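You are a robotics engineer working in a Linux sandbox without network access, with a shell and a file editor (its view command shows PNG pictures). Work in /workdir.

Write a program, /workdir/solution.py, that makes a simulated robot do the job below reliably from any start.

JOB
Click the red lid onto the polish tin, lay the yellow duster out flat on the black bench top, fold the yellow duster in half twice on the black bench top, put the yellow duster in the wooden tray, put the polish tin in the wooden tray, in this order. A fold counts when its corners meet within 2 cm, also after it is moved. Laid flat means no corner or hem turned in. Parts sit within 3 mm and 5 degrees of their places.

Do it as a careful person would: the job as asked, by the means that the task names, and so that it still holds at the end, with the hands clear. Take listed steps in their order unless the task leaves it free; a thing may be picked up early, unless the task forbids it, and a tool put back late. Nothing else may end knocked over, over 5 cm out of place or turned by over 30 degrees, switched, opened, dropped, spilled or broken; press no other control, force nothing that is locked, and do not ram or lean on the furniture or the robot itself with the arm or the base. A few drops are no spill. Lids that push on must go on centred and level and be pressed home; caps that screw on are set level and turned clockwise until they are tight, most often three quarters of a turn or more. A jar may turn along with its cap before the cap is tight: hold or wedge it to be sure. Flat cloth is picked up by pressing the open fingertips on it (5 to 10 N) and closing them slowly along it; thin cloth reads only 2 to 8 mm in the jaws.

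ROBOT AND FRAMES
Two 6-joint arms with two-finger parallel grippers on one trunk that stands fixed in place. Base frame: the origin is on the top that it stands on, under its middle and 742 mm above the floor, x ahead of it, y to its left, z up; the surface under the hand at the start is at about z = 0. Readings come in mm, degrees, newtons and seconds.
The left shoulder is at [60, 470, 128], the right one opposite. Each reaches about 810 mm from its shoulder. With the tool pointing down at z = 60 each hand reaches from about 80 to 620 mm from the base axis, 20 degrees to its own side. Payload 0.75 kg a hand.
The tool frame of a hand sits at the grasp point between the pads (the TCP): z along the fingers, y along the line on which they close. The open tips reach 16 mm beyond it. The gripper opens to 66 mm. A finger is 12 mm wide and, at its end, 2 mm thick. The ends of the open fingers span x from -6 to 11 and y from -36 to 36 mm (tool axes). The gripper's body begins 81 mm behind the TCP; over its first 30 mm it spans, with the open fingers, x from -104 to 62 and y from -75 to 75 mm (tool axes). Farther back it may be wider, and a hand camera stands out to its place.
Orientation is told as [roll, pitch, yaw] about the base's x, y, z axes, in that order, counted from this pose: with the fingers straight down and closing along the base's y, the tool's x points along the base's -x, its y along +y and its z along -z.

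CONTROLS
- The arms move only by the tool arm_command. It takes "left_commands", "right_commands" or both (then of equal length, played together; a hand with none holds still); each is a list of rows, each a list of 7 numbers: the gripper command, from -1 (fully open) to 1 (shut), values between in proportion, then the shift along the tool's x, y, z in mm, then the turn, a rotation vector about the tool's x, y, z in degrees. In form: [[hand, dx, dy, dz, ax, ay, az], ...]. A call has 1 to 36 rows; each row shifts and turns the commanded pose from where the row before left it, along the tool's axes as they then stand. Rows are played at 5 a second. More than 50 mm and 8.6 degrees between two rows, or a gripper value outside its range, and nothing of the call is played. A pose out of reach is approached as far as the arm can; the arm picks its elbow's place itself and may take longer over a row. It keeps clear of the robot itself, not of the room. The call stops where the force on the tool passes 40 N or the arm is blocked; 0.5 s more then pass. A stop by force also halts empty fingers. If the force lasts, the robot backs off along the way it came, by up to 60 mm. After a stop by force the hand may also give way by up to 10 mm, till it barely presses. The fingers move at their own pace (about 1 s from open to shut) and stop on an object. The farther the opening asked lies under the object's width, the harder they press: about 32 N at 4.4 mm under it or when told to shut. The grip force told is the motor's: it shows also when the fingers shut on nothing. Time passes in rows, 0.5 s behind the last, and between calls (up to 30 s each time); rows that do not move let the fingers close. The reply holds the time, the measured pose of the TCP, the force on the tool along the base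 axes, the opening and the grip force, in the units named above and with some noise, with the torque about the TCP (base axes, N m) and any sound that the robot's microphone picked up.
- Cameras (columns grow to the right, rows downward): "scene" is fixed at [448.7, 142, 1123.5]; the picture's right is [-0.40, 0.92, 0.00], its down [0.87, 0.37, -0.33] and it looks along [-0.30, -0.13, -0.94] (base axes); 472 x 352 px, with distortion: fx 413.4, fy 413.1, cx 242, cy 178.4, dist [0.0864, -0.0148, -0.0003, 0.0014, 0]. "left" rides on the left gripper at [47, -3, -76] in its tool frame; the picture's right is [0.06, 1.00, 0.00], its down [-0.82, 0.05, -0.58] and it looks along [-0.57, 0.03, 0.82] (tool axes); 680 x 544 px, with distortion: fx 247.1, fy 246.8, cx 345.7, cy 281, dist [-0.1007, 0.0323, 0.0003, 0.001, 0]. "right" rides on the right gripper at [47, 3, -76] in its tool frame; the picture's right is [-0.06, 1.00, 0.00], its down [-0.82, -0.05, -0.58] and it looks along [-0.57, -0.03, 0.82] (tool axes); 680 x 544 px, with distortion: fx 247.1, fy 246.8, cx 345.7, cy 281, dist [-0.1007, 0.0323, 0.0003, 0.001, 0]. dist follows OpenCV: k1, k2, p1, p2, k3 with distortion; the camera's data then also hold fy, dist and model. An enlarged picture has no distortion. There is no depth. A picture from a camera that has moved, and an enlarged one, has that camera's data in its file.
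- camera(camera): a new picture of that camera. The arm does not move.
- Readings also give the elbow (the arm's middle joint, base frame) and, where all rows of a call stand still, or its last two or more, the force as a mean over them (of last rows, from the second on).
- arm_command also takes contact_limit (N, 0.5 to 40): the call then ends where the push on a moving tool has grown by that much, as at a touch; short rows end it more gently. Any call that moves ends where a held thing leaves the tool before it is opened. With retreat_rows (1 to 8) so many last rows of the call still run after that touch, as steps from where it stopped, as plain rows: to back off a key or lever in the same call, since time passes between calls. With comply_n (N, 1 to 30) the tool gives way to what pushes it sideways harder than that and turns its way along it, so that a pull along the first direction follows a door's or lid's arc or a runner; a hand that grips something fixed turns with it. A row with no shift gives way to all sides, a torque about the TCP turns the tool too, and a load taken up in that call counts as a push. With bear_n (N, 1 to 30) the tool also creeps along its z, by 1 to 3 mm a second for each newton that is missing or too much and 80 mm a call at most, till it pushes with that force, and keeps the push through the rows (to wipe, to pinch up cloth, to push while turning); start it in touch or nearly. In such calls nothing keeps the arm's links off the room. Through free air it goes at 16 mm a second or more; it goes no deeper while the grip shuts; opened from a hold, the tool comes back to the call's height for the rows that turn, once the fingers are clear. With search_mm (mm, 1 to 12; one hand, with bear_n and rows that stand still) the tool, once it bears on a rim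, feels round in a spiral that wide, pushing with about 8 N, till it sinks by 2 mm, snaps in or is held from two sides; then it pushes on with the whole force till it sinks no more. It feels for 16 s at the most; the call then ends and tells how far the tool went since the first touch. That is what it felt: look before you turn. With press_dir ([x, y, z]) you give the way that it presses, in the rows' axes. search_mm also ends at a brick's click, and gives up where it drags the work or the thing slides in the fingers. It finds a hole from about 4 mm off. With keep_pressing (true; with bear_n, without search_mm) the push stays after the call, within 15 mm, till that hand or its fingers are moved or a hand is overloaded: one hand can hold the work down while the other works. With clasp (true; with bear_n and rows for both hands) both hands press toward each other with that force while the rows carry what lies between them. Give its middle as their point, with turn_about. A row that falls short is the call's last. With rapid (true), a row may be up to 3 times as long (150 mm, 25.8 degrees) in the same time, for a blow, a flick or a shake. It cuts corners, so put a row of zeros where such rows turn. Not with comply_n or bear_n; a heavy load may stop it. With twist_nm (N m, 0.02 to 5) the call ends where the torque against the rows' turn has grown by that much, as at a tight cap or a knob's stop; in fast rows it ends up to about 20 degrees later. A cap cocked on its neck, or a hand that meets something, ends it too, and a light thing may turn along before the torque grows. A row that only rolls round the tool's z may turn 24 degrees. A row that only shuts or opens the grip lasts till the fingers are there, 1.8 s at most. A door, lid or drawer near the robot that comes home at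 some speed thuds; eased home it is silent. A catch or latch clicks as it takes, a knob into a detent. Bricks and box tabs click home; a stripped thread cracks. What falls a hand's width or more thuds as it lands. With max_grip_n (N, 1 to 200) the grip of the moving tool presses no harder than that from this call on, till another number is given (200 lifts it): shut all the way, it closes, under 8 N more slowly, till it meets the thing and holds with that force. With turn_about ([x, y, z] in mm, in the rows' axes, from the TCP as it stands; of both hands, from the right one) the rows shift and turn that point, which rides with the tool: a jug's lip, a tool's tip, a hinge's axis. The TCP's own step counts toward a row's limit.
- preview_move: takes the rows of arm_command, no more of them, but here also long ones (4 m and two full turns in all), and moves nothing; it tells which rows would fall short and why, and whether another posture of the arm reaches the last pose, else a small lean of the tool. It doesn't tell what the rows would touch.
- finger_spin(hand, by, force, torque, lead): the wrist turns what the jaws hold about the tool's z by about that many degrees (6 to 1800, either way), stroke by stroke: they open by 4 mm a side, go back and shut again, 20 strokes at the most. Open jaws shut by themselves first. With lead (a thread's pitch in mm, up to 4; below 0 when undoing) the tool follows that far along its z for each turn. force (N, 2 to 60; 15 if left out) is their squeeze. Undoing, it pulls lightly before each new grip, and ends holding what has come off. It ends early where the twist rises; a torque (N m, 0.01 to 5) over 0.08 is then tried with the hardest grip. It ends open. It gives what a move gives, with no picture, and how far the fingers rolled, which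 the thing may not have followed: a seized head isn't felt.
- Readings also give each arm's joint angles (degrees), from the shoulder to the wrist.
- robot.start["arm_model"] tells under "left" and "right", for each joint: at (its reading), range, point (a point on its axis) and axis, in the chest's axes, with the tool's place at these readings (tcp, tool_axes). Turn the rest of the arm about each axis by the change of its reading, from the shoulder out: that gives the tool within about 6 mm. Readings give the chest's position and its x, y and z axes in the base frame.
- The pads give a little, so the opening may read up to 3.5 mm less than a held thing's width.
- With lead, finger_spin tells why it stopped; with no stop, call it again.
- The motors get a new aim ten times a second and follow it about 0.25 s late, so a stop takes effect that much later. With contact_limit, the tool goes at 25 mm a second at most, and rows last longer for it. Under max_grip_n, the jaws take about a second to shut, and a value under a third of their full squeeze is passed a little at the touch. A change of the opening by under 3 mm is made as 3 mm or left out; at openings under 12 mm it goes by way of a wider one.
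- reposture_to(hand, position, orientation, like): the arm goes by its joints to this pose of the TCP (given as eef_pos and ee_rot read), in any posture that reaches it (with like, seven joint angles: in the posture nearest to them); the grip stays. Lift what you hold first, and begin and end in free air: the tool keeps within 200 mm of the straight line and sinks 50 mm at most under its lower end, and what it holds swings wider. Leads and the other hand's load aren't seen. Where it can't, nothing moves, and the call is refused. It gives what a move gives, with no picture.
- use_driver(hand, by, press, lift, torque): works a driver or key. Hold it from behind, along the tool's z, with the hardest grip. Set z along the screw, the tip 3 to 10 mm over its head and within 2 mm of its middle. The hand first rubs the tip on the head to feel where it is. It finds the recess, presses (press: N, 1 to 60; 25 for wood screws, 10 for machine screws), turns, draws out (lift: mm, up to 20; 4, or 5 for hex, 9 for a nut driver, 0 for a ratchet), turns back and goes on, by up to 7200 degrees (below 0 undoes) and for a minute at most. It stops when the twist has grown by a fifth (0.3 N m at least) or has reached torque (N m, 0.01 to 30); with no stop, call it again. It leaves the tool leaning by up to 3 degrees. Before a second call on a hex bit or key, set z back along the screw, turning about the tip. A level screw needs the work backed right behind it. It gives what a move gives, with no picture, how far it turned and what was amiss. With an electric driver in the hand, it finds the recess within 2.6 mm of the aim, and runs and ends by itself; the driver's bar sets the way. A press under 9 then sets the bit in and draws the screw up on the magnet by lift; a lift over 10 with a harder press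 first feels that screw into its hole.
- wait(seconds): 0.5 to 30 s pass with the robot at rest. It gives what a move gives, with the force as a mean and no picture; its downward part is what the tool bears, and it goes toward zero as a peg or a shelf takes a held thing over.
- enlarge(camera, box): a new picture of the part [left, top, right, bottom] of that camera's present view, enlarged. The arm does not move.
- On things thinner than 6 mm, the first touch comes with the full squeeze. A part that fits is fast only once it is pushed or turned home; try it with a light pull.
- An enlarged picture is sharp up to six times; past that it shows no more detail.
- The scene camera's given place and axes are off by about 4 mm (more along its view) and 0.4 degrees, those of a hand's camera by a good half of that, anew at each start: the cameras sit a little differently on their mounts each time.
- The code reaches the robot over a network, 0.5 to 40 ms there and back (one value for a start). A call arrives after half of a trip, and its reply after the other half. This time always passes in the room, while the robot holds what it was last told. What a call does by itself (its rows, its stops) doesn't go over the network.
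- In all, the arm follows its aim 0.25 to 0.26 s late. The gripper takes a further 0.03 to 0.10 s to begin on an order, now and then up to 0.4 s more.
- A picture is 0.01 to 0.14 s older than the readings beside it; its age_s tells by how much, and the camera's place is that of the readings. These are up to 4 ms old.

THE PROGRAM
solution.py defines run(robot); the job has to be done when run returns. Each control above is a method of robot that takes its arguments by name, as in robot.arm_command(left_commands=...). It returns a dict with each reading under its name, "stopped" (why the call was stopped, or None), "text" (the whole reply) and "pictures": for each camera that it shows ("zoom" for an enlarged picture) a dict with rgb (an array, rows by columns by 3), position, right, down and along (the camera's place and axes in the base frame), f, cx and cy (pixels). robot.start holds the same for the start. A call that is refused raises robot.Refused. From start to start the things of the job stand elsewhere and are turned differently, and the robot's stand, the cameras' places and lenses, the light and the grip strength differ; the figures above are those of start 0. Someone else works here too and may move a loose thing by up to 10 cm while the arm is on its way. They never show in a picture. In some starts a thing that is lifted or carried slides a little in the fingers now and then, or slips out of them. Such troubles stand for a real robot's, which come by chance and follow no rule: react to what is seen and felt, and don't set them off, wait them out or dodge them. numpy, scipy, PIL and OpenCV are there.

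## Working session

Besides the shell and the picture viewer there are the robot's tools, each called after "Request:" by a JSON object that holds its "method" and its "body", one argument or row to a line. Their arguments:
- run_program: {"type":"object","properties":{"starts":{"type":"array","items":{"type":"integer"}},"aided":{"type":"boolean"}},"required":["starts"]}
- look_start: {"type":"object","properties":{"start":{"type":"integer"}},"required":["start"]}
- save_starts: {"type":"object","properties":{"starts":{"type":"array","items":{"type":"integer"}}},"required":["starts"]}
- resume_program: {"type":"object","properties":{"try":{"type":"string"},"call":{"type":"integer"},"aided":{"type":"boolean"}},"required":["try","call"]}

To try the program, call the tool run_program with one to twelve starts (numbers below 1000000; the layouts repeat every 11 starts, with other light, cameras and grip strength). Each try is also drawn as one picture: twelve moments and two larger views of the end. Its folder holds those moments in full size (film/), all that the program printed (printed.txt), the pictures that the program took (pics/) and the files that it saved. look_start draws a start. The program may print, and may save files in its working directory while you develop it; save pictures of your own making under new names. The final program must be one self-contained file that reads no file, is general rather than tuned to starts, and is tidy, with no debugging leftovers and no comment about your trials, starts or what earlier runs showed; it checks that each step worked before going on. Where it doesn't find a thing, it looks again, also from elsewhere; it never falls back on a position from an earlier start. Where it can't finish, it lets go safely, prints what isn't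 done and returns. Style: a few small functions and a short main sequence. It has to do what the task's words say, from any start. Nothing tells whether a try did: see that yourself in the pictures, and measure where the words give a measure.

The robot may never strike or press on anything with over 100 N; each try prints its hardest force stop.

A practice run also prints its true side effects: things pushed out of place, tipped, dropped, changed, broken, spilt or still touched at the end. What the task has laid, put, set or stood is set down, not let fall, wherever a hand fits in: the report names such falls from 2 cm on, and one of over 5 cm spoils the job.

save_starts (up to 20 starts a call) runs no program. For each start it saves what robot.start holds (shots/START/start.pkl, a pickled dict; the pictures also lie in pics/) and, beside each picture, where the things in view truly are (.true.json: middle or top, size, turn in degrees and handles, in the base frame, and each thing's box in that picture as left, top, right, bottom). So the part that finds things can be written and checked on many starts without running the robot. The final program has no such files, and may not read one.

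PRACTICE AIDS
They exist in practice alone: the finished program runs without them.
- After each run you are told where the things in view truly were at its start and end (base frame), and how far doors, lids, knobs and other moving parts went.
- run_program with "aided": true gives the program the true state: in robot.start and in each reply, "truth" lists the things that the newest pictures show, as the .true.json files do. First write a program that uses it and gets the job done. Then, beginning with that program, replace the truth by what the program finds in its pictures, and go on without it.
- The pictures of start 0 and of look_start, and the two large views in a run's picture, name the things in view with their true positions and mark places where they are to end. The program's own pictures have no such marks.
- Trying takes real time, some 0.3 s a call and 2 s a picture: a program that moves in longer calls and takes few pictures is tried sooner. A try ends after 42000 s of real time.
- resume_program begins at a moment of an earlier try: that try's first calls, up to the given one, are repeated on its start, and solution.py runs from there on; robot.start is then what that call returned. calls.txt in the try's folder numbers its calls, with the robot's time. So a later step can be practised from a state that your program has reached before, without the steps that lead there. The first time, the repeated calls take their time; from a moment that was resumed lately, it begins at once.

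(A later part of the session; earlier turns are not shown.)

```bash
cd /workdir; cat src/g_shape.py src/h_handle.py src/k_fold.py
```

```text
# ---------------------------------------------------------------- the duster's shape

SIDE = 314.0  # the duster's side
Edge = namedtuple("Edge", "worth a b length")  # a stretch of the outline, counter-clockwise from a to b
Corner = namedtuple("Corner", "place out tip short sharp")  # where it belongs, its way out, the outline's tip there and its state


def evened(points):
    """An outline made counter-clockwise and smooth, with a point every 2 mm."""
    points = gaussian_filter1d(points[::1 if cv2.contourArea(np.float32(points[:, :2]), True) > 0 else -1], 1.0, axis=0, mode="wrap")
    way = np.r_[0, np.cumsum(norm(np.diff(points, axis=0)))]
    return np.column_stack([np.interp(np.arange(0, way[-1], 2), way, column) for column in (points * vec(1, 1, 0)).T])


def survey(rig, z=3.0):
    """With the hands out of the way, the duster's outline."""
    park(rig, rest=2)
    rough = search(rig, lambda picture: find_duster(picture, z), "duster")
    middle, radius = cv2.minEnclosingCircle(np.float32(rough[:, :2]))
    points = find_duster(rig.look_at(at(middle, 0), radius + 35), z)
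    return evened(rough if points is None or area(points) < 0.6 * area(rough) else points)


def undisturbed(rig):
    """Whether the scene camera shows no duster where its last picture showed bare bench."""
    before = rig.scene
    bare = cv2.erode(np.uint8((before["rgb"].max(2) < 140) & ~coloured(before, *YELLOW)), disc(2)) > 0
    return (coloured(rig.look("scene"), *YELLOW) & bare).sum() < 150


def cover(points):
    """The share of the whole duster's area that an outline holds."""
    return area(points) / SIDE ** 2


def bends(points, reach):
    """How far the outline turns at each point, seen over so many mm to either side."""
    before, after = points - np.roll(points, reach // 2, 0), np.roll(points, -reach // 2, 0) - points
    return wrap(bearing(after.T) - bearing(before.T))


def kinks(points):
    """The numbers of the points at which the outline turns, and how much each looks like a corner of the duster."""
    bend = bends(points, 16)
    found = np.flatnonzero((np.abs(bend) == maximum_filter1d(np.abs(bend), 13, mode="wrap")) & (np.abs(bend) > 22))
    legs = np.minimum(*(norm(points[np.roll(found, step)] - points[found]) for step in (1, -1)))
    square = np.interp(bends(points, 40)[found], (52, 78, 95, 135), (0, 1, 1, 0))
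    return found, square * np.interp(bend[found], (40, 68), (0, 1)) * np.interp(legs, (30, 80), (0.6, 1))


def edge_along(stretch, likeness):
    """A stretch of the outline, worth the more the longer and straighter it is and the more its ends look like corners."""
    a, b = stretch[0], stretch[-1]
    length = norm(b - a)
    wave = np.abs((stretch - a) @ np.cross(unit(b - a), Z)).max()
    if length > SIDE + 14:
        a, b = (a, a + (b - a) * 280 / length) if likeness[0] > likeness[1] else (b + (a - b) * 280 / length, b)
        likeness, length = [0.5 * max(likeness), 0], 280
    whole = min(likeness) > 0.4 and length > SIDE - 30
    worth = length / SIDE * (0.2 + sum(likeness)) * (0.15 + np.exp(-(wave / (8 + 0.04 * length)) ** 2))
    return Edge(worth, a, b, min(length + 10, SIDE - 3) if whole else length)


def edges(points):
    """The stretches between kinks of the outline that two hands can take."""
    found, likeness = kinks(points)
    stretches = {(i, j): np.roll(points, -found[i], 0)[:(found[j] - found[i]) % len(points) + 1] for i, j in permutations(range(len(found)), 2)}
    return [edge_along(stretch, likeness[list(ends)]) for ends, stretch in stretches.items()
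            if norm(stretch[-1] - stretch[0]) > max(135, 1.5 * len(stretch))]


def frame(points):
    """The corners of the smallest rectangle round an outline."""
    return np.column_stack([cv2.boxPoints(cv2.minAreaRect(np.float32(points[:, :2]))), np.zeros(4)])


def corners(points):
    """The four points of a roughly rectangular outline that reach farthest into the corners of its frame."""
    box = frame(points)
    ways = unit(box - np.roll(box, 1, 0)) + unit(box - np.roll(box, -1, 0))
    return points[(points @ ways.T).argmax(0)]


def by_hand(rig, quad):
    """The corners of a rectangle in pairs, by the hand on whose side they lie."""
    return dict(zip((rig.far, rig.near), np.split(quad[np.argsort(quad[:, 1] * side(rig.near))], 2)))


def sides(quad):
    return norm(quad - np.roll(quad, 1, 0))


def squared(points):
    """The points at which the straightened sides of a roughly rectangular outline meet."""
    quad, lines = corners(points), []
    for a, b in zip(quad, np.roll(quad, 1, 0)):
        along, aside = (points - a) @ (b - a) / norm(b - a) ** 2, (points - a) @ np.cross(unit(b - a), Z)
        dx, dy, x, y = cv2.fitLine(np.float32(points[(abs(along - 0.5) < 0.36) & (abs(aside) < 50), :2]), cv2.DIST_HUBER, 0, 0.01, 0.01)[:, 0]
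        lines.append(np.cross(vec(x, y, 1), vec(x + dx, y + dy, 1)))
    meetings = np.cross(lines, np.roll(lines, 1, 0))
    return meetings / meetings[:, 2:] - Z


def whole_square(points):
    """The corners of the whole duster, laid over a nearly flat outline. The tip of one that is turned in is not sharp."""
    quad, bend, found = squared(points), bends(points, 20), []
    angle = np.degrees(np.angle((((quad - quad.mean(0)) @ [1, 1j, 0]) ** 4).sum())) / 4
    for out in map(heading, angle + np.arange(0, 360, 90)):
        place = quad.mean(0) + SIDE / np.sqrt(2) * out
        k = (points @ out - 100 * (np.abs((points - place) @ np.cross(out, Z)) > 16)).argmax()
        found.append(Corner(place, out, points[k], (place - points[k]) @ out, bend[k] > 56))
    return found


def flaw(corner):
    return max(corner.short, 0) + 10 * (not corner.sharp)


def flawed_sides(points):
    """The sides of a nearly flat duster, worth the more the worse their corners lie: held corners come to the front, where they can be mended."""
    square = whole_square(points)
    return [Edge(0.5 + sum(np.interp([flaw(a), flaw(b)], (8, 22), (0, 1))), a.place, b.place, SIDE - 3) for a, b in zip(square, square[1:] + square[:1])]


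def is_flat(points, slack=0):
    """Whether the outline is the whole square, with no corner or hem missing."""
    return cover(points) > 0.97 - slack / 500 and sides(corners(points)).min() > SIDE - 15 - slack and max(map(flaw, whole_square(points))) < 13 + slack


def is_folded(points, length, width, slack=0):
    """Whether the outline fills a rectangle no larger than well met corners make it."""
    excess = np.sort(sides(frame(points))[:2]) - (width, length)
    return np.abs(excess).max() < 14 + slack and excess.sum() < 16.5 + slack and area(points) > (0.9 - slack / 200) * length * width


# ---------------------------------------------------------------- handling the duster

FRONT = 394.0  # no fingertip presses farther ahead than this
BACK, LANE = 76.0, 26.0  # the duster is laid out ahead of x = BACK, from LANE beside the trunk's middle outward
FOOT = 192.0, 342.0  # no fingertip slides behind this x and beyond this y, where the arms stand
OVERHANG, ROCK = 80.0, 3.0  # how far held corners are let down beyond the bench's front; how far a pressing hand is rolled
EMPTY, FOUR_LAYERS = 0.7, (2.85, 5.6)  # what jaws read without cloth; they read less with two layers, more where a wad props them open
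# All jaws must read more than `thinnest`, and those of the near hand lie within `layers`. The fingers press till they are `gap` apart.
Pinch = namedtuple("Pinch", "opening force slant thinnest layers gap", defaults=[0, EMPTY, (0, np.inf), 0])
Plan = namedtuple("Plan", "pinch up down away")  # a hand's poses
# An edge or crease, known by its middle and the way it faces, is lifted, turned by `twist` and laid down along that way.
# So much cloth is `hanging` from it; that first meets the bench at `touch` and is drawn on by `drag`; the hands `tilt` back.
# Beyond the bench's front it can `dip` below the top, so that its hems are combed straight as they are drawn up over it.
Drape = namedtuple("Drape", "middle facing twist touch hanging drag tilt dip", defaults=[0, 0])


def pinch_spot(points, target, closing, opening, margin):
    """The spot nearest to a target at which both open fingertips are on the cloth; None if there is none near."""
    grid = Map(target, 90, 1)
    cloth = cv2.fillPoly(np.zeros((grid.size,) * 2, np.uint8), [np.int32(grid.cell(points).round())], 1)
    room = cv2.distanceTransform(cloth * (grid.places[..., 0] < FRONT + margin), cv2.DIST_L2, 3)
    free = np.ones(room.shape, bool)
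    for offset in [a * heading(closing) + b * heading(closing + 90) for a in (-opening / 2 - 2, opening / 2 + 2) for b in (-6, 6)]:
        free &= cv2.warpAffine(room, np.column_stack([np.eye(2), -offset[:2]]), room.shape) > margin
    spots = grid.places[free]
    return at(spots[norm(spots - target).argmin()], target[2]) if len(spots) and norm(spots - target).min() < 55 else None


def holds_cloth(rig, hand):
    return rig.width(hand) > EMPTY


def hover(rig, poses, opening, within=2.5):
    """Bring the opened fingers to just above their poses."""
    above = {hand: backed(pose, 90) for hand, pose in poses.items()}
    rig.swing({hand: (point - 25 * heading(outward(hand, point)) * (not reachable(hand, point, rot)), rot, opening) for hand, (point, rot) in above.items()})
    rig.move({hand: [backed(pose, 40), raised(pose, 12)] for hand, pose in poses.items()}, pace=20, ease=True)
    rig.settle({hand: raised(pose, 11) for hand, pose in poses.items()}, within)


def pressing(rig, hands, force, slant=0):
    """The options of a call in which hands that lean alike press downward."""
    down = turn(slant * Y) @ -np.mean([rig.read_pose(hand)[1][2] for hand in hands], 0)
    return {"bear_n": force, "press_dir": down.tolist()}


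def rock(rig, angles, press):
    """Roll pressing hands about the middle of their fingertips, so that one tip bears more. The heights of those middles."""
    paths = {}
    for hand, angle in angles.items():
        pose = rig.pose(hand)
        paths[hand] = [pose] + [tipped(fingertips(pose), turn(angle * unit(np.cross(pose[1][:, 1], Z))) @ pose[1])] * 2
    rig.nudge(paths, keep_pressing=True, **press)
    return vec(*(fingertips(rig.pose(hand))[2] for hand in angles))


def slide_fingers(rig, draws, before, after, press):
    """Change the opening of pressing fingers, while each hand is drawn along so that one of its fingertips stays where it is."""
    steps = ((0, 0), (0.25, 0), (0.45, 0.2), (0.65, 0.4), (0.85, 0.6), (1, 1), (1, 1))
    rig.nudge({hand: [(point + way * draw * (before - after) / 2, rot, before + share * (after - before)) for way, share in steps]
               for hand, draw in draws.items() for point, rot in [rig.pose(hand)]}, **press)


def press_and_shut(rig, draws, pinch):
    """Press the open fingers down, rock them to feel at which roll both tips bear alike, and shut them."""
    press = pressing(rig, draws, pinch.force, pinch.slant)
    rig.grip(draws, pinch.opening, 5, keep_pressing=True, **press)
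    one, another = (rock(rig, dict.fromkeys(draws, angle), press) for angle in (ROCK, -2 * ROCK))
    rock(rig, dict(zip(draws, ROCK - np.clip(np.degrees((one - another) / (pinch.opening + 2)), -ROCK, ROCK))), press)
    slide_fingers(rig, draws, pinch.opening, pinch.gap, press)
    if pinch.force > 15:
        rig.grip(draws, pinch.gap, 6, **{**press, "bear_n": 4})


def shut_higher(rig, hands, gap):
    """Raise the fingertips off the cloth that lies flat, and shut them on what stands up between them."""
    rig.move({hand: [(*pose, gap), (*raised(pose, 7), gap), (*raised(pose, 7), 0.0)] for hand in hands for pose in [rig.pose(hand)]}, pace=4, rest=3)


def pinch_up(rig, poses, pinch, middle=None):
    """From just above, pinch the cloth and lift it a little. True if the hands hold it well; else it is put back and smoothed out.

    So as not to drag the cloth, a fingertip that is nearer to its middle is kept still: the hand moves inward as the fingers shut.
    """
    rig.move({hand: [raised(pose, 3)] for hand, pose in poses.items()}, pace=8)
    middle = np.mean([point for point, _ in poses.values()], 0) if middle is None else middle
    draws = {hand: np.clip((middle - point) @ rot[:, 1] / (0.7 * norm(middle - point) + 1), -1, 1) * rot[:, 1] for hand, (point, rot) in poses.items()}
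    alike = np.ptp([rot[2] for _, rot in poses.values()], axis=0).max() < 0.3
    for group in [draws] if alike else [{hand: draw} for hand, draw in draws.items()]:
        press_and_shut(rig, group, pinch)
    if pinch.gap:
        shut_higher(rig, poses, pinch.gap)
    if propped := [hand for hand in poses if rig.width(hand) > pinch.layers[1]]:
        shut_higher(rig, propped, max(map(rig.width, propped)) + 6)
    rig.lift(poses)
    if min(map(rig.width, poses)) > pinch.thinnest and pinch.layers[0] < rig.width(rig.near) < pinch.layers[1]:
        return True
    rig.move({hand: [(at(rig.pose(hand)[0], point[2] + 4), rot)] for hand, (point, rot) in poses.items()}, pace=8)
    slide_fingers(rig, draws, 0, pinch.opening, pressing(rig, poses, 2))
    rig.lift(poses)
    return False


def follow(rig, paths, pace, rest=0):
    """Move through the poses; where the cloth leaves a hand on the way, go on to the last of them."""
    if not rig.move(paths, pace, rest=rest):
        rig.move({hand: path[-1:] for hand, path in paths.items()}, pace, rest=rest)


def trail(rig, hand, start, end):
    """Hang the held duster from one place, draw it down along the bench to another and let go."""
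    point, rot = rig.pose(hand)
    up = [at(point, 130), *np.linspace(at(point, 200), start, 5)[1:]]
    tips = [*up, *np.linspace(start, at(end, 18), 9)[1:]]
    roll = wrap(bearing(-rot[:, 0]) - outward(hand, point))
    poses = [reaching(hand, tip, outward(hand, tip) + roll * 0.6 ** k) for k, tip in enumerate(tips)]
    if rig.move({hand: [pose for pose in poses[:len(up)] if pose]}, pace=40, rest=5) and holds_cloth(rig, hand):
        rig.move({hand: [pose for pose in poses[len(up):] if pose]}, pace=30)
    rig.grip([hand], 50)
    rig.move({hand: [backed(rig.pose(hand), 70)]}, pace=25)


def stations(drape):
    """On the way up and down: the edge's middle, its twist, how steeply the cloth hangs from it and the hands' share of the tilt."""
    way, length = turn(drape.twist * Z) @ drape.facing, drape.hanging
    top, end = drape.touch - 15 * way, length + drape.drag
    up = [(at(drape.middle + share * (top - drape.middle), height * (length + 24)), share * drape.twist, slope, 0)
          for share, height, slope in ((0, 0.25, 0), (0.1, 0.6, 60), (0.3, 0.9, 90), (0.55, 1, 90), (0.8, 1, 90), (1, 1, 90))]
    if drape.dip:
        falls = [(-15, length - drape.dip, 90, 0), (95, length - drape.dip, 60, 0.4)]
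    else:
        falls = [(22, length - 12, 90, 0.2), (22 + 0.35 * length, 0.8 * length, 75, 0.4)]
    if length < SIDE and drape.drag < 100:
        falls += [(0.86 * length, 0.44 * length, 50, 0.8), (length + 5, 22, 20, 1), (length + 25, 12, 0, 1), (end, 12, 0, 1)]
    else:
        falls += [(0.72 * end, 0.44 * length, 50, 0.8), (end - 22, 30, 20, 1), (end, 13, 0, 1)]
    down = [(at(drape.touch + ahead * way, z), drape.twist, slope, tilt) for ahead, z, slope, tilt in falls]
    return up, down


def plan_hand(hand, drape, spot, closing, yaw, opening, stretch, lean=0):
    """The poses in which a hand pinches, rises, lays down and leaves; None if it cannot."""
    line = np.cross(drape.facing, Z)
    line *= np.sign(line @ (spot - drape.middle))
    gather = 0.375 * opening * np.abs(np.array([line, drape.facing]) @ heading(closing))
    aside, behind = (spot - drape.middle) @ line - gather[0] + stretch, gather[1] - (spot - drape.middle) @ drape.facing
    up, down = stations(drape)
    away = [(down[-1][0] + turn(drape.twist * Z) @ (ahead * gather[1] / (0.375 * opening) * drape.facing) + z * Z, drape.twist, 0, tilt)
            for ahead, z, tilt in ((11, 0, 0.6), (23, 0, 0.2), (30, 18, 0), (30, 75, 0))]
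    poses = [reaching(hand, spot, yaw, (yaw, yaw + 180), range(lean, 48, 2), (drape.middle + gather[0] * line, line))]
    for middle, twist, slope, tilt in up + down + away:
        if poses[-1] is None:
            break
        out, way = (turn(twist * Z) @ v for v in (line, drape.facing))
        tip = middle + aside * out - behind * (np.cos(np.radians(slope)) * way + np.sin(np.radians(slope)) * Z)
        towards = [bearing(-out), *(outward(hand, tip) + vec(0, -35, 35)), bearing(-tip)]
        poses.append(first(reaching(hand, tip, yaw + twist + slack, towards, range(lean, 64, 4), (middle, out), tilt * drape.tilt * np.cross(Z, way))
                           for slack in (0, -20, 20)))
    if poses[-1] is None or np.abs(np.diff([inverse(hand, *pose) for pose in poses], axis=0)).max() > 90:
        return None
    return Plan(poses[0], poses[1:1 + len(up)], poses[1 + len(up):-4], [(*pose, width) for pose, width in zip(poses[-4:], (30, 60, 60, 60))])


def yaws_for(hand, spot, closing):
    """Both ways of closing the fingers along a bearing, the easier first."""
    return sorted((closing + 90, closing - 90), key=lambda yaw: abs(wrap(yaw - outward(hand, spot))))


def first(options, shunned=lambda option: False):
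    """The first option that is there, a shunned one only if there is no other."""
    spare = None
    for option in filter(None, options):
        if not shunned(option):
            return option
        spare = spare or option
    return spare


def lay_down(rig, plans):
    """Lift the pinched cloth, let it hang, lay it down and leave it."""
    follow(rig, {hand: plan.up for hand, plan in plans.items()}, 35, rest=3)
    follow(rig, {hand: plan.down for hand, plan in plans.items()}, 24)
    rig.move({hand: plan.away for hand, plan in plans.items()}, pace=16)


def lift_and_lay(rig, plans, pinch, middle=None):
    """Pinch the cloth with both hands and lay it down as planned. True if both held."""
    poses = {hand: plans[hand].pinch for hand in HANDS}
    hover(rig, poses, pinch.opening, 1.5)
    held = undisturbed(rig) and pinch_up(rig, poses, pinch, middle)
    if held:
        lay_down(rig, plans)
    return held


# ---------------------------------------------------------------- folding the duster

# The way of the fingertips that lay one end of the strip on the other: the share of the way, how high, and the hands' tilt.
ARC = (0.12, 46, 30), (0.32, 104, 16), (0.52, 140, 4), (0.68, 126, -8), (0.84, 88, -18), (0.96, 38, -18), (1, 18, -18)


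def fold(rig, ends, insets, way, crease, drag, pinch, lean=0, stretch=0, tilt=0, dip=0):
    """Pinch the cloth's middle line near both ends (far hand first), lift it so that the halves hang together, and lay them along a way.

    The crease comes to lie at the given place, once the loose ends have been drawn straight over a length `drag`.
    """
    line = unit(ends[1] - ends[0])
    ahead = np.cross(line, Z) * np.sign(np.cross(line, Z) @ (way + 0.5 * X))
    drape = Drape(sum(ends) / 2, ahead, wrap(bearing(way) - bearing(ahead)), crease - (SIDE / 2 + drag) * way, SIDE / 2, drag, dip=dip)
    spots = {rig.far: ends[0] + insets[0] * line, rig.near: ends[1] - insets[1] * line}
    plans = {hand: first(plan_hand(hand, drape._replace(tilt=share * tilt), spot, bearing(ahead), yaw, pinch.opening, stretch, lean=lean)
                         for share in (1, 0.5, 0) for yaw in yaws_for(hand, spot, bearing(ahead))) for hand, spot in spots.items()}
    return all(plans.values()) and lift_and_lay(rig, plans, pinch)


def fold_once(rig, points, wider):
    """Fold the flat duster into a strip. Where the bench's front is in reach, its hems are drawn up over that."""
    s, pairs = side(rig.near), by_hand(rig, squared(points))
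    middle, line = sum(pairs.values()).mean(0) / 2, unit(pairs[rig.near].mean(0) - pairs[rig.far].mean(0))
    way, crease, drag, dip = (-X, vec(rig.front - 240, 175 * s, 0), 100, 30) if rig.front else (-s * Y, vec(BACK + SIDE / 2, 13 * s, 0), 50, 0)
    return fold(rig, crossings(points, middle, line), (9, 9), way, crease, drag, Pinch(47 + wider, 10), tilt=28, dip=dip)


def fold_again(rig, points, wider):
    """Fold the strip into a square whose new crease faces the robot. The middle line stands square on the strip's open edge."""
    s, (a, b) = side(rig.near), by_hand(rig, corners(points))[rig.near]
    line = unit(np.cross(a - b, Z)) * np.sign(np.cross(a - b, Z)[1] * s)
    ends = crossings(points, (a + b) / 2 - SIDE / 4 * line, line)
    return fold(rig, ends, (10, 14), -X, vec(170, 68 * s, 0), 165, Pinch(46 + wider, 21, 28, layers=(FOUR_LAYERS[0], np.inf)), lean=30, stretch=-4, tilt=12)


def turn_strip(rig, points, wider):
    """Swivel the strip, which lies across the bench, so that its near end comes to the front and its open side faces the tray."""
    s, middle = side(rig.near), frame(points).mean(0)
    along = side_toward(points, s * Y)
    arm = (100 + wider) * along + 25 * side_toward(points, X)
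    return swivel(rig, {rig.near: middle + arm, rig.far: middle - arm}, middle, vec(rig.front + LIP - SIDE / 2 - 9, 75 * s, 0), -bearing(along))


def turn_over(rig, points, wider):
    """Take the strip's front end by its faces and lay it on the rear end. True if both hands held it."""
    points = bring_to_front(rig, points, X, SIDE - wider / 2)
    if points is None:
        return False
    way, holds = side_toward(points, X), holds_at_front(rig, points, (23, 18))

    def course(hold, tilt, steepest):
        start, rear = hold + 7 * X, crossings(points, hold - 100 * way, way)[0]
        end = rear + (SIDE + 6 - (start - rear) @ way) * way + 3 * side(rig.far) * Y
        arc = [Station(start + share * (end - start) + z * Z, way, max(angle, steepest)) for share, z, angle in ARC]
        return shovelling(hold, tilt) + arc + letting_go(arc[-1])

    plans = first(plan_courses({hand: course(hold, tilt, steepest) for hand, hold in holds.items()}, len(SHOVEL) + 2)
                  for tilt in (45, 40, 35) for steepest in (-18, -12, -6))
    if not (plans and take_by_faces(rig, plans, TWO_LAYERS)):
        return False
    follow(rig, part(plans, len(SHOVEL), -len(RELEASE)), 16)
    rig.settle({hand: poses[-len(RELEASE) - 1] for hand, poses in plans.items()}, 2.5, 1)
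    rig.move(part(plans, -len(RELEASE)), pace=12)
    return True


def is_strip(points, slack=0):
    return is_folded(points, SIDE, SIDE / 2, slack)


def lies_across(points, slack=0):
    return is_strip(points, slack) and np.ptp(points[:, 1]) > np.ptp(points[:, 0]) - 60


def is_packet(points, slack=0):
    return is_folded(points, SIDE / 2, SIDE / 2, slack)


def fold_twice(rig, points):
    """Make both folds, trying again where the hands have left the duster as it was. Its outline, or None if a fold went wrong."""
    second = [(turn_strip, lies_across, is_strip), (turn_over, is_strip, is_packet)] if rig.front else [(fold_again, is_strip, is_packet)]
    for step, before, after in [(fold_once, is_flat, is_strip), *second]:
        for wider in (0, 4, 8, 2):
            step(rig, points, wider)
            points = survey(rig, 6)
            if not before(points, 12):
                break
        if not after(points):
            return None
    return points
```

```bash
cd /workdir; cat src/c_rig.py src/e_find.py; cat dev/devlib.py dev/full.py dev/cached.py
```

```text
# ---------------------------------------------------------------- the robot

def row(a, b, opening):
    """The row of an arm command that leads from pose a to pose b."""
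    return [round(float(v), 4) for v in (1 - 2 * opening / WIDEST, *a[1].T @ (b[0] - a[0]), *turn_between(a[1], b[1]))]


class Rig:
    """The two arms and three cameras, moved and read in true coordinates."""

    PLAY = vec(0.33, 0.46, 0.42, 0.15, 0.12, 0.25)  # how far friction keeps each joint behind its command

    def __init__(self, robot):
        self.robot, self.reading, self.calibration = robot, dict(robot.start), Calibration()
        self.command, self.heard = {hand: self.joints(hand) for hand in HANDS}, ""
        self.opening = {hand: WIDEST if self.width(hand) > 60 else 0.0 for hand in HANDS}
        self.scene = self.tagged("scene", robot.start["pictures"].get("scene") or robot.camera(camera="scene")["pictures"]["scene"])

    def read_pose(self, hand):
        rot = Rotation.from_euler("xyz", self.reading[hand + "_ee_rot"], degrees=True).as_matrix() @ FINGERS_DOWN
        return vec(*self.reading[hand + "_eef_pos"]), rot

    def joints(self, hand):
        roll = self.reading[hand + "_joint angles"][4] * (-1 if hand == "left" else 1)
        return inverse(hand, *self.read_pose(hand), roll)

    def pose(self, hand):
        return self.calibration.true_pose(hand, self.joints(hand))

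    def width(self, hand):
        return self.reading[hand + "_gripper_width"]

    def tagged(self, camera, picture):
        point, rot = (np.zeros(3), np.eye(3)) if camera == "scene" else self.read_pose(camera)
        mount = rot.T @ (picture["position"] - point), rot.T @ camera_axes(picture)
        joints = None if camera == "scene" else self.joints(camera)
        return self.calibration.correct({**picture, "camera": camera, "mount": mount, "joints": joints})

    def look(self, camera):
        reply = self.robot.camera(camera=camera)
        self.reading.update(reply)
        picture = self.tagged(camera, reply["pictures"][camera])
        if camera == "scene":
            self.scene = picture
        return picture

    def look_at(self, middle, half):
        """The scene camera's enlarged picture of a square of the bench."""
        scene = self.calibration.correct(self.scene)
        pixels = project(scene, [middle + half * heading(angle) for angle in range(0, 360, 45)])
        size = vec(*scene["rgb"].shape[1::-1])
        low = np.clip(pixels.min(0), 0, size - 24)
        box = [int(v) for v in (*low, *np.clip(pixels.max(0), low + 24, size))]
        return self.tagged("scene", self.robot.enlarge(camera="scene", box=box)["pictures"]["zoom"])

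    def play(self, tracks, rest=0, **options):
        """Send each hand along its track of (joint angles, opening), one entry a row. True if nothing stopped it."""
        rows, ends = {}, {}
        for hand, track in tracks.items():
            before, rows[hand] = self.joints(hand), []
            lag, pose = self.command[hand] - before, forward(hand, self.command[hand])
            for q, opening in track:
                lag, before = np.clip(lag + 5 * wrap(q - before), -self.PLAY, self.PLAY), q
                last, pose = pose, forward(hand, q + lag)
                rows[hand].append(row(last, pose, opening))
            rows[hand] += [row(pose, pose, track[-1][1])] * rest
            ends[hand], self.opening[hand] = before + lag, track[-1][1]
        finished = self.send(rows, **options)
        for hand in tracks:
            lag = np.clip(wrap(ends[hand] - self.joints(hand)), -self.PLAY, self.PLAY)
            self.command[hand] = self.joints(hand) + lag * finished
        return finished

    def send(self, rows, **options):
        steps = np.concatenate(list(rows.values()))
        if norm(steps[:, 1:4]).max() > 49.5 or norm(steps[:, 4:]).max() > 8.5:
            options["rapid"] = True
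        for first in range(0, len(next(iter(rows.values()))), 36):
            self.reading.update(self.robot.arm_command(**{hand + "_commands": r[first:first + 36] for hand, r in rows.items()}, **options))
            self.heard += " ".join(line for line in self.reading["text"].splitlines() if line.startswith("heard"))
            if self.reading["stopped"]:
                return False
        return True

    def move(self, paths, pace=45.0, ease=False, rest=0, **options):
        """Move hands together in straight lines through their poses, at `pace` mm a row. A third entry sets the opening."""
        now = {hand: (*self.pose(hand), self.opening[hand]) for hand in paths}
        tracks = {hand: [(self.joints(hand), None)] for hand in paths}
        for goals in zip(*paths.values()):
            goals = {hand: (*goal, now[hand][2])[:3] for hand, goal in zip(paths, goals)}
            twist = {hand: turn_between(now[hand][1], goals[hand][1]) for hand in paths}
            length = max(max(norm(goals[hand][0] - now[hand][0]) / pace, norm(twist[hand]) / max(pace / 4, 6)) for hand in paths)
            shares = np.linspace(0, 1, int(np.ceil(length * (1.3 if ease else 1) + 1e-6)) + 1)[1:]
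            for share in shares - np.sin(2 * np.pi * shares) / 10 if ease else shares:
                for hand, (point, rot, _) in now.items():
                    pose = point + share * (goals[hand][0] - point), rot @ turn(share * twist[hand])
                    tracks[hand].append((self.calibration.joints_for(hand, *pose, tracks[hand][-1][0][3]), goals[hand][2]))
            now = goals
        return self.play({hand: track[1:] for hand, track in tracks.items()}, rest, **options)

    def swing(self, goals, pace=70.0, rest=0):
        """Move hands together to their poses by turning each joint evenly, for long ways through free air."""
        starts = {hand: self.joints(hand) for hand in goals}
        ends = {hand: self.calibration.joints_for(hand, *goal[:2]) for hand, goal in goals.items()}
        length = 1.0
        for hand in goals:
            poses = [forward(hand, q) for q in np.linspace(starts[hand], ends[hand], 9)]
            for (a, rot_a), (b, rot_b) in zip(poses, poses[1:]):
                length = max(length, 8 * norm(b - a) / pace, 32 * norm(turn_between(rot_a, rot_b)) / pace)
        shares = np.linspace(0, 1, int(np.ceil(length)) + 2)[1:]
        shares -= np.sin(2 * np.pi * shares) / 16
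        return self.play({hand: [(starts[hand] + share * (ends[hand] - starts[hand]), (*goal, self.opening[hand])[2]) for share in shares]
                          for hand, goal in goals.items()}, rest)

    def settle(self, goals, within=2.0, tries=3):
        """Correct the hands' poses till they are within so many mm of their goals. True if they are."""
        for left in range(tries, -1, -1):
            off = {hand: [goal] for hand, goal in goals.items() if norm(self.pose(hand)[0] - goal[0]) > within}
            if not off or not left:
                return not off
            self.move(off)

    def nudge(self, paths, **options):
        """Move hands by the steps between their poses, one a row: for hands that press on something and lag their command."""
        rows = {}
        for hand, path in paths.items():
            read = [forward(hand, self.calibration.joints_for(hand, *pose[:2], self.joints(hand)[3])) for pose in path]
            openings = [(*pose, self.opening[hand])[2] for pose in path[1:]]
            rows[hand], self.opening[hand] = [row(*step) for step in zip(read, read[1:], openings)], openings[-1]
        self.send(rows, **options)
        self.command.update({hand: self.joints(hand) for hand in paths})

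    def grip(self, hands, opening, rows=1, **options):
        """Set the fingers' opening and stand still for so many rows."""
        self.opening.update({hand: opening for hand in hands})
        self.send({hand: [[1 - 2 * opening / WIDEST] + [0] * 6] * rows for hand in hands}, **options)

    def lift(self, hands, way=24):
        """Take hands that have been pressing straight up."""
        self.nudge({hand: [raised(self.pose(hand), z) for z in np.linspace(0, way, 4)] for hand in hands})


# ---------------------------------------------------------------- finding things

def coloured(picture, hues, saturations, darkest):
    """Mask of a colour, ending where the colour has faded by half."""
    hue, saturation, value = cv2.split(cv2.cvtColor(blur(picture["rgb"], 0.8) / 255, cv2.COLOR_RGB2HSV))
    mask = (hues[0] < wrap(hue)) & (wrap(hue) < hues[1]) & (saturations[0] < saturation) & (saturation <= saturations[1]) & (value > darkest)
    strength = saturation * value * mask
    inner = cv2.erode(np.uint8(mask), disc(2)) > 0
    return inner | (strength > 0.5 * cv2.dilate(strength, disc(2)))


RED, WAX, YELLOW, WOOD = ((-18, 10), (0.3, 1), 0.1), ((20, 56), (0.33, 1), 0.16), ((26, 60), (0.56, 1), 0.16), ((22, 52), (0.2, 0.62), 0.42)
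Round = namedtuple("Round", "name colour radius low top")  # the coloured part, a disc from height `low` to `top`
LID, TIN = Round("red lid", RED, 28.3, 1, 12.5), Round("polish tin", WAX, 23.3, 34, 35)
CLOSED_TIN = Round("closed tin", RED, 28.3, 27, 38.5)
LOOSE_LID = Round("lid on the tin", RED, 28.3, 33, 44)
HELD_LID_RADIUS = 27.9
TRAY = vec(320, 240)


def fit_round(picture, pixels, thing):
    """Middle and radius of the upright disc with this outline, and the share of the outline that fits it."""
    upper, lower = (on_level(picture, pixels, z)[:, :2] for z in (thing.top, thing.low))
    grain = norm(at(upper.mean(0), thing.top) - picture["position"]) / picture["f"]

    def misfit(circle):
        share = np.clip(((circle[:2] - upper) * (lower - upper)).sum(1) / (norm(lower - upper) ** 2 + 1e-9), 0, 1)
        return norm(upper + share[:, None] * (lower - upper) - circle[:2]) - circle[2] + grain / 2

    fit = least_squares(misfit, [*upper.mean(0), thing.radius], loss="cauchy", f_scale=grain)
    return at(fit.x, thing.top), fit.x[2], np.mean(np.abs(fit.fun) < 0.5 + grain)


def find_round(picture, thing, slack=0.18, least=0.7):
    """The middle of the thing's top and its radius, if the picture shows it whole."""
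    found = []
    for patch in patches(cv2.morphologyEx(np.uint8(coloured(picture, *thing.colour)), cv2.MORPH_OPEN, disc(1)), 50):
        pixels = outline(patch)
        spread = np.ptp(on_level(picture, pixels, thing.top), axis=0)[:2] / (2 * thing.radius)
        if 0.6 < spread.min() and spread.max() < 1.6:
            middle, radius, share = fit_round(picture, pixels, thing)
            around = project(picture, [middle + 2 * thing.radius * heading(angle) for angle in range(0, 360, 15)])
            bright = cv2.remap(picture["rgb"].max(2), np.float32(around)[None], None, cv2.INTER_NEAREST)
            distinct = thing.colour is RED or np.median(bright) < 140
            if abs(radius / thing.radius - 1) < slack and share > least and distinct and -230 < middle[0] < 560:
                found.append((share, middle, radius))
    return max(found, key=lambda entry: entry[0])[1:] if found else None


def find_tray(picture):
    """The middle of the tray and the bearing of its length."""
    grid = Map((200, 0), 600, 4)
    light = coloured(picture, *WOOD) + 0.7 * coloured(picture, *YELLOW)
    wood, dark = grid.draw(picture, np.float32(light.clip(0, 1)), np.float32(picture["rgb"].max(2) < 110), z=20)
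    offsets = np.abs(np.stack([Map((0, 0), 242, 4).places @ turn(angle * Z) for angle in range(0, 180, 2)])[..., :2]) - TRAY / 2
    best = 0.55, None
    for angle, beyond in zip(range(0, 180, 2), offsets.max(-1)):
        inside, around = np.float32(beyond < 0), np.float32((beyond > 6) & (beyond < 30))
        score = cv2.filter2D(wood, -1, inside / inside.sum()) * np.sqrt(np.abs(cv2.filter2D(dark, -1, around / around.sum())))
        if score.max() > best[0]:
            best = score.max(), (grid.place(np.unravel_index(score.argmax(), score.shape)[::-1]) + vec(2, 2, 0), angle)
    return best[1]


def yellow(picture):
    """Mask of the duster's colour, without the duller and redder shade of wood."""
    mask = coloured(picture, *YELLOW)
    hue, saturation, _ = cv2.split(cv2.cvtColor(blur(picture["rgb"], 0.8) / 255, cv2.COLOR_RGB2HSV))
    return mask & (hue * saturation > 0.67 * np.percentile(np.append((hue * saturation)[mask], 0), 70))


def find_duster(picture, z=3.0):
    """The outline of the duster, as points on the level z."""
    for patch in patches(cv2.morphologyEx(np.uint8(yellow(picture)), cv2.MORPH_OPEN, disc(1)), 100)[:3]:
        points = on_level(picture, outline(patch), z)
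        if 3500 < area(points) < 130000 and -260 < points[:, 0].mean() < 580:
            return points
    return None


def area(points):
    return cv2.contourArea(np.float32(points[:, :2]))


def depth(points, spot):
    """How far a spot lies inside an outline."""
    return cv2.pointPolygonTest(np.float32(points[:, :2]), (float(spot[0]), float(spot[1])), True)


def search(rig, finder, what):
    """What the finder makes of the first picture that shows it: from the scene camera, then from the hands, moved about."""
    for x, y, yaw in ((None,) * 3, (250, 170, 0), (130, 560, 0), (330, 330, 90), (120, 200, -90)):
        if x is not None:
            rise(rig)
            points = {hand: vec(x, y * side(hand), 260) for hand in HANDS}
            rig.swing({hand: (point, aim(outward(hand, point) + yaw * side(hand))) for hand, point in points.items()}, rest=3)
        for camera in ("scene", *HANDS):
            found = finder(rig.look(camera))
            if found is not None:
                return found
    raise Trouble(f"the {what} is nowhere to be seen")


import pickle, time, os, json, glob
np.set_printoptions(precision=1, suppress=True, linewidth=200)
T0 = time.time(); N = [0]
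def log(*a):
    with open('log.txt', 'a') as f: print(*a, file=f)
def start_no(): return int(os.getcwd().split('start')[-1].split('_')[0])
def run_no(): return int(os.getcwd().split('/')[-1][:3]) if 'runs' in os.getcwd() else 0
def now(rig): return f"t={rig.reading['time_s']:.0f}"
def truth(rig, name):
    return ([x for x in rig.reading.get('truth', []) if x['name'] == name and ('centre' in x or 'bench' in name)] + [None])[0]
def true_corners(rig):
    d = truth(rig, 'yellow duster'); return None if d is None else np.array(d['own_corners'])
def dust(rig, tag=''):
    d = truth(rig, 'yellow duster')
    if d is None: return log('   duster', tag)
    C = np.array(d['own_corners']); D = norm(C[:, None] - C); pairs = min(max(D[0, 1], D[2, 3]), max(D[0, 3], D[1, 2]))
    log('   duster', tag, np.int32(C).tolist(), 'open', d['lies_open'], 'top', d['top_z'], f'pairs {pairs:.0f} all {D.max():.0f} xy {norm(C[:, None, :2] - C[:, :2]).max():.0f}')
def show(rig, tag, hands=HANDS):
    for h in hands:
        p, R = rig.pose(h)
        log(f"   {tag} {now(rig)} {h} tip={fingertips((p, R))} z={np.round(R[:,2],2).tolist()} F={rig.reading[h+'_ft_force']} w={rig.width(h)} q={rig.joints(h)} {rig.reading['stopped'] or ''}")
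def keep(name, pic):
    pickle.dump(pic, open(f'k_{name}.pkl', 'wb')); cv2.imwrite(f'k_{name}.png', pic['rgb'][..., ::-1]); return pic
def hooked(name, owner=None):
    def wrapper(f):
        if owner: old = getattr(owner, name); setattr(owner, name, lambda *a, **k: f(old, *a, **k))
        else: old = globals()[name]; globals()[name] = lambda *a, **k: f(old, *a, **k)
    return wrapper
def told(name):
    @hooked(name)
    def _(old, rig, *a, **k):
        log(f'> {name} {now(rig)}', *[x if not isinstance(x, np.ndarray) or x.size < 4 else '.' for x in a if not isinstance(x, (dict, list, Tray))]); out = old(rig, *a, **k)
        if isinstance(out, (bool, np.bool_)): log(f'< {name} {out}')
        return out
@hooked('look_at', Rig)
def _(old, rig, *a): rig.last = old(rig, *a); return rig.last
@hooked('send', Rig)
def _(old, rig, rows, **k):
    ok = old(rig, rows, **k)
    if not ok: log('   STOP', now(rig), rig.reading['stopped'], {h: (fingertips(rig.pose(h)), rig.reading[h + '_ft_force']) for h in rows})
    return ok
@hooked('survey')
def _(old, rig, *a):
    points = old(rig, *a); N[0] += 1; keep(f'{N[0]:02d}lie', rig.last); q = corners(points)
    if 'truth' in rig.reading: rig.look('scene')
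    dust(rig, f"LIE {N[0]} {now(rig)} cover={cover(points):.3f} sides={sides(q)} frame={sides(frame(points))[:2]}")
    pickle.dump((points, truth(rig, 'yellow duster'), rig.calibration.values), open(f't_{N[0]:02d}lie.pkl', 'wb')); return points
@hooked('pinch_up')
def _(old, rig, poses, pinch, *a):
    out = old(rig, poses, pinch, *a)
    log(f'   pinch {now(rig)} {tuple(pinch)} {out}', *[f"{h} at {fingertips(p)[:2]} closing {bearing(p[1][:, 1]):.0f} lean {np.degrees(np.arccos(-p[1][2, 2])):.0f} w={rig.width(h)}" for h, p in poses.items()]); return out
@hooked('calibrate')
def _(old, rig):
    old(rig); pickle.dump((None, rig.calibration.values), open('cal.pkl', 'wb'))
def begin(robot):
    rig = Rig(robot); rig.near, rig.far = HANDS if start_no() % 11 == 7 else HANDS[::-1]; calibrate(rig); return rig
CAP = 1e9
for name in 'put_lid_on press_lid move_tin fetch draw_out fold_once fold_again turn_strip turn_over carry_by_faces take_by_faces slide put_in_tray bring_over lay_out'.split(): told(name)
@hooked('survey')
def _(old, rig, *a):
    if not a and rig.reading['time_s'] > CAP: raise Trouble('time is up')
    return old(rig, *a)
@hooked('plan_sheet')
def _(old, rig, points, edge, drape, *a):
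    out = old(rig, points, edge, drape, *a)
    if out: log(f"> sheet {'-x' if drape.drag == 70 else '+x' if drape.drag < 50 else '*x'} twist {drape.twist:.0f} length {edge.length:.0f} worth {edge.worth:.2f}")
    return out
@hooked('undisturbed')
def _(old, rig):
    out = old(rig)
    if not out: log('   DISTURBED', now(rig))
    return out
@hooked('locate_tray')
def _(old, rig):
    t = old(rig); log('   tray', t.middle, round(bearing(t.length)), (truth(rig, 'wooden tray') or {}).get('centre')); return t
@hooked('find_tin')
def _(old, rig):
    t = old(rig); log('   tin', now(rig), t, (truth(rig, 'polish tin lid') or {}).get('centre')); return t
@hooked('follow')
def _(old, rig, paths, pace, rest=0):
    old(rig, paths, pace, rest)
    if rest and norm(np.subtract(*[p[-1][0] for p in paths.values()])) < 400: keep(f'{N[0]:02d}hang', rig.look(rig.near)); dust(rig, f'hang w={[rig.width(h) for h in HANDS]}')
@hooked('press_and_shut')
def _(old, rig, draws, pinch):
    old(rig, draws, pinch)
    if pinch.layers[0]: log('   shut', now(rig), pinch.opening, {h: rig.width(h) for h in draws})
@hooked('nudge', Rig)
def _(old, rig, paths, **k):
    old(rig, paths, **k)
    if k.get('bear_n') == 5 and 'keep_pressing' not in k: log('   slid, off by', *[rig.pose(h)[0] - p[-1][0] for h, p in paths.items()])
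@hooked('tug')
def _(old, rig, pulls):
    log(f'> tug {now(rig)}', *[f"{h} pull at {fingertips(p)[:2]} way {w[:2]} lean {np.degrees(np.arccos(-p[1][2, 2])):.0f};" for h, (p, w) in pulls.items()]); old(rig, pulls)
@hooked('survey')
def _(old, rig, *a):
    points = old(rig, *a)
    if cover(points) > 0.88: log('   flaws', [(int(c.place[0]), int(c.place[1]), round(c.short), bool(c.sharp)) for c in whole_square(points)])
    return points
@hooked('find_front')
def _(old, rig):
    out = old(rig); log('   front', out); return out
@hooked('plan_courses')
def _(old, courses, k):
    out = old(courses, k)
    if out: log('   plan', {h: (c[0].tilt, c[-5].tilt, [round(np.degrees(np.arcsin(abs(out[h][i][1][:, 2] @ np.cross(c[i].way, Z))))) for i in (0, -1)], c[4].tip, c[-5].tip, round(bearing(c[-1].way))) for h, c in courses.items()})
    return out
S = dict(k=0)
@hooked('part')
def _(old, plans, start, stop=None):
    S['k'] = (start, stop) if not isinstance(plans['left'][0], Station) else 0; return old(plans, start, stop)
@hooked('move', Rig)
def _(old, rig, paths, *a, **k):
    tag, S['k'] = S['k'], 0; out = old(rig, paths, *a, **k)
    names = {(5, 8): 'shut', (8, -3): 'down', (13, -3): 'down'}
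    if tag in names:
        goal = [np.round(fingertips(p[-1][:2]), 1).tolist() for p in (paths[h] for h in HANDS)]
        if 'truth' in rig.reading: keep(f'{N[0]:02d}{names[tag]}', rig.look_at(at(rig.pose('left')[0] + rig.pose('right')[0], 0) / 2, 170)); rig.look('scene')
        dust(rig, f"{names[tag]} {now(rig)} goal {goal} tips {[np.round(fingertips(rig.pose(h)), 1).tolist() for h in HANDS]} w={[rig.width(h) for h in HANDS]}")
    return out
@hooked('iron')
def _(old, rig, pulls):
    log(f'> iron {now(rig)}', *[f"{h} pull at {fingertips(p)[:2]} way {w[:2]} lean {np.degrees(np.arccos(-p[1][2, 2])):.0f};" for h, (p, w) in pulls.items()]); old(rig, pulls)
@hooked('calibrate')
def _(old, rig):
    f = [x for x in sorted(glob.glob(f'/workdir/runs/*_start{start_no()}/cal.pkl')) if int(x.split('/')[3][:3]) >= 7]
    if f: rig.calibration = Calibration(pickle.load(open(f[-1], 'rb'))[1])
    else: old(rig); pickle.dump((None, rig.calibration.values), open('cal.pkl', 'wb'))
```

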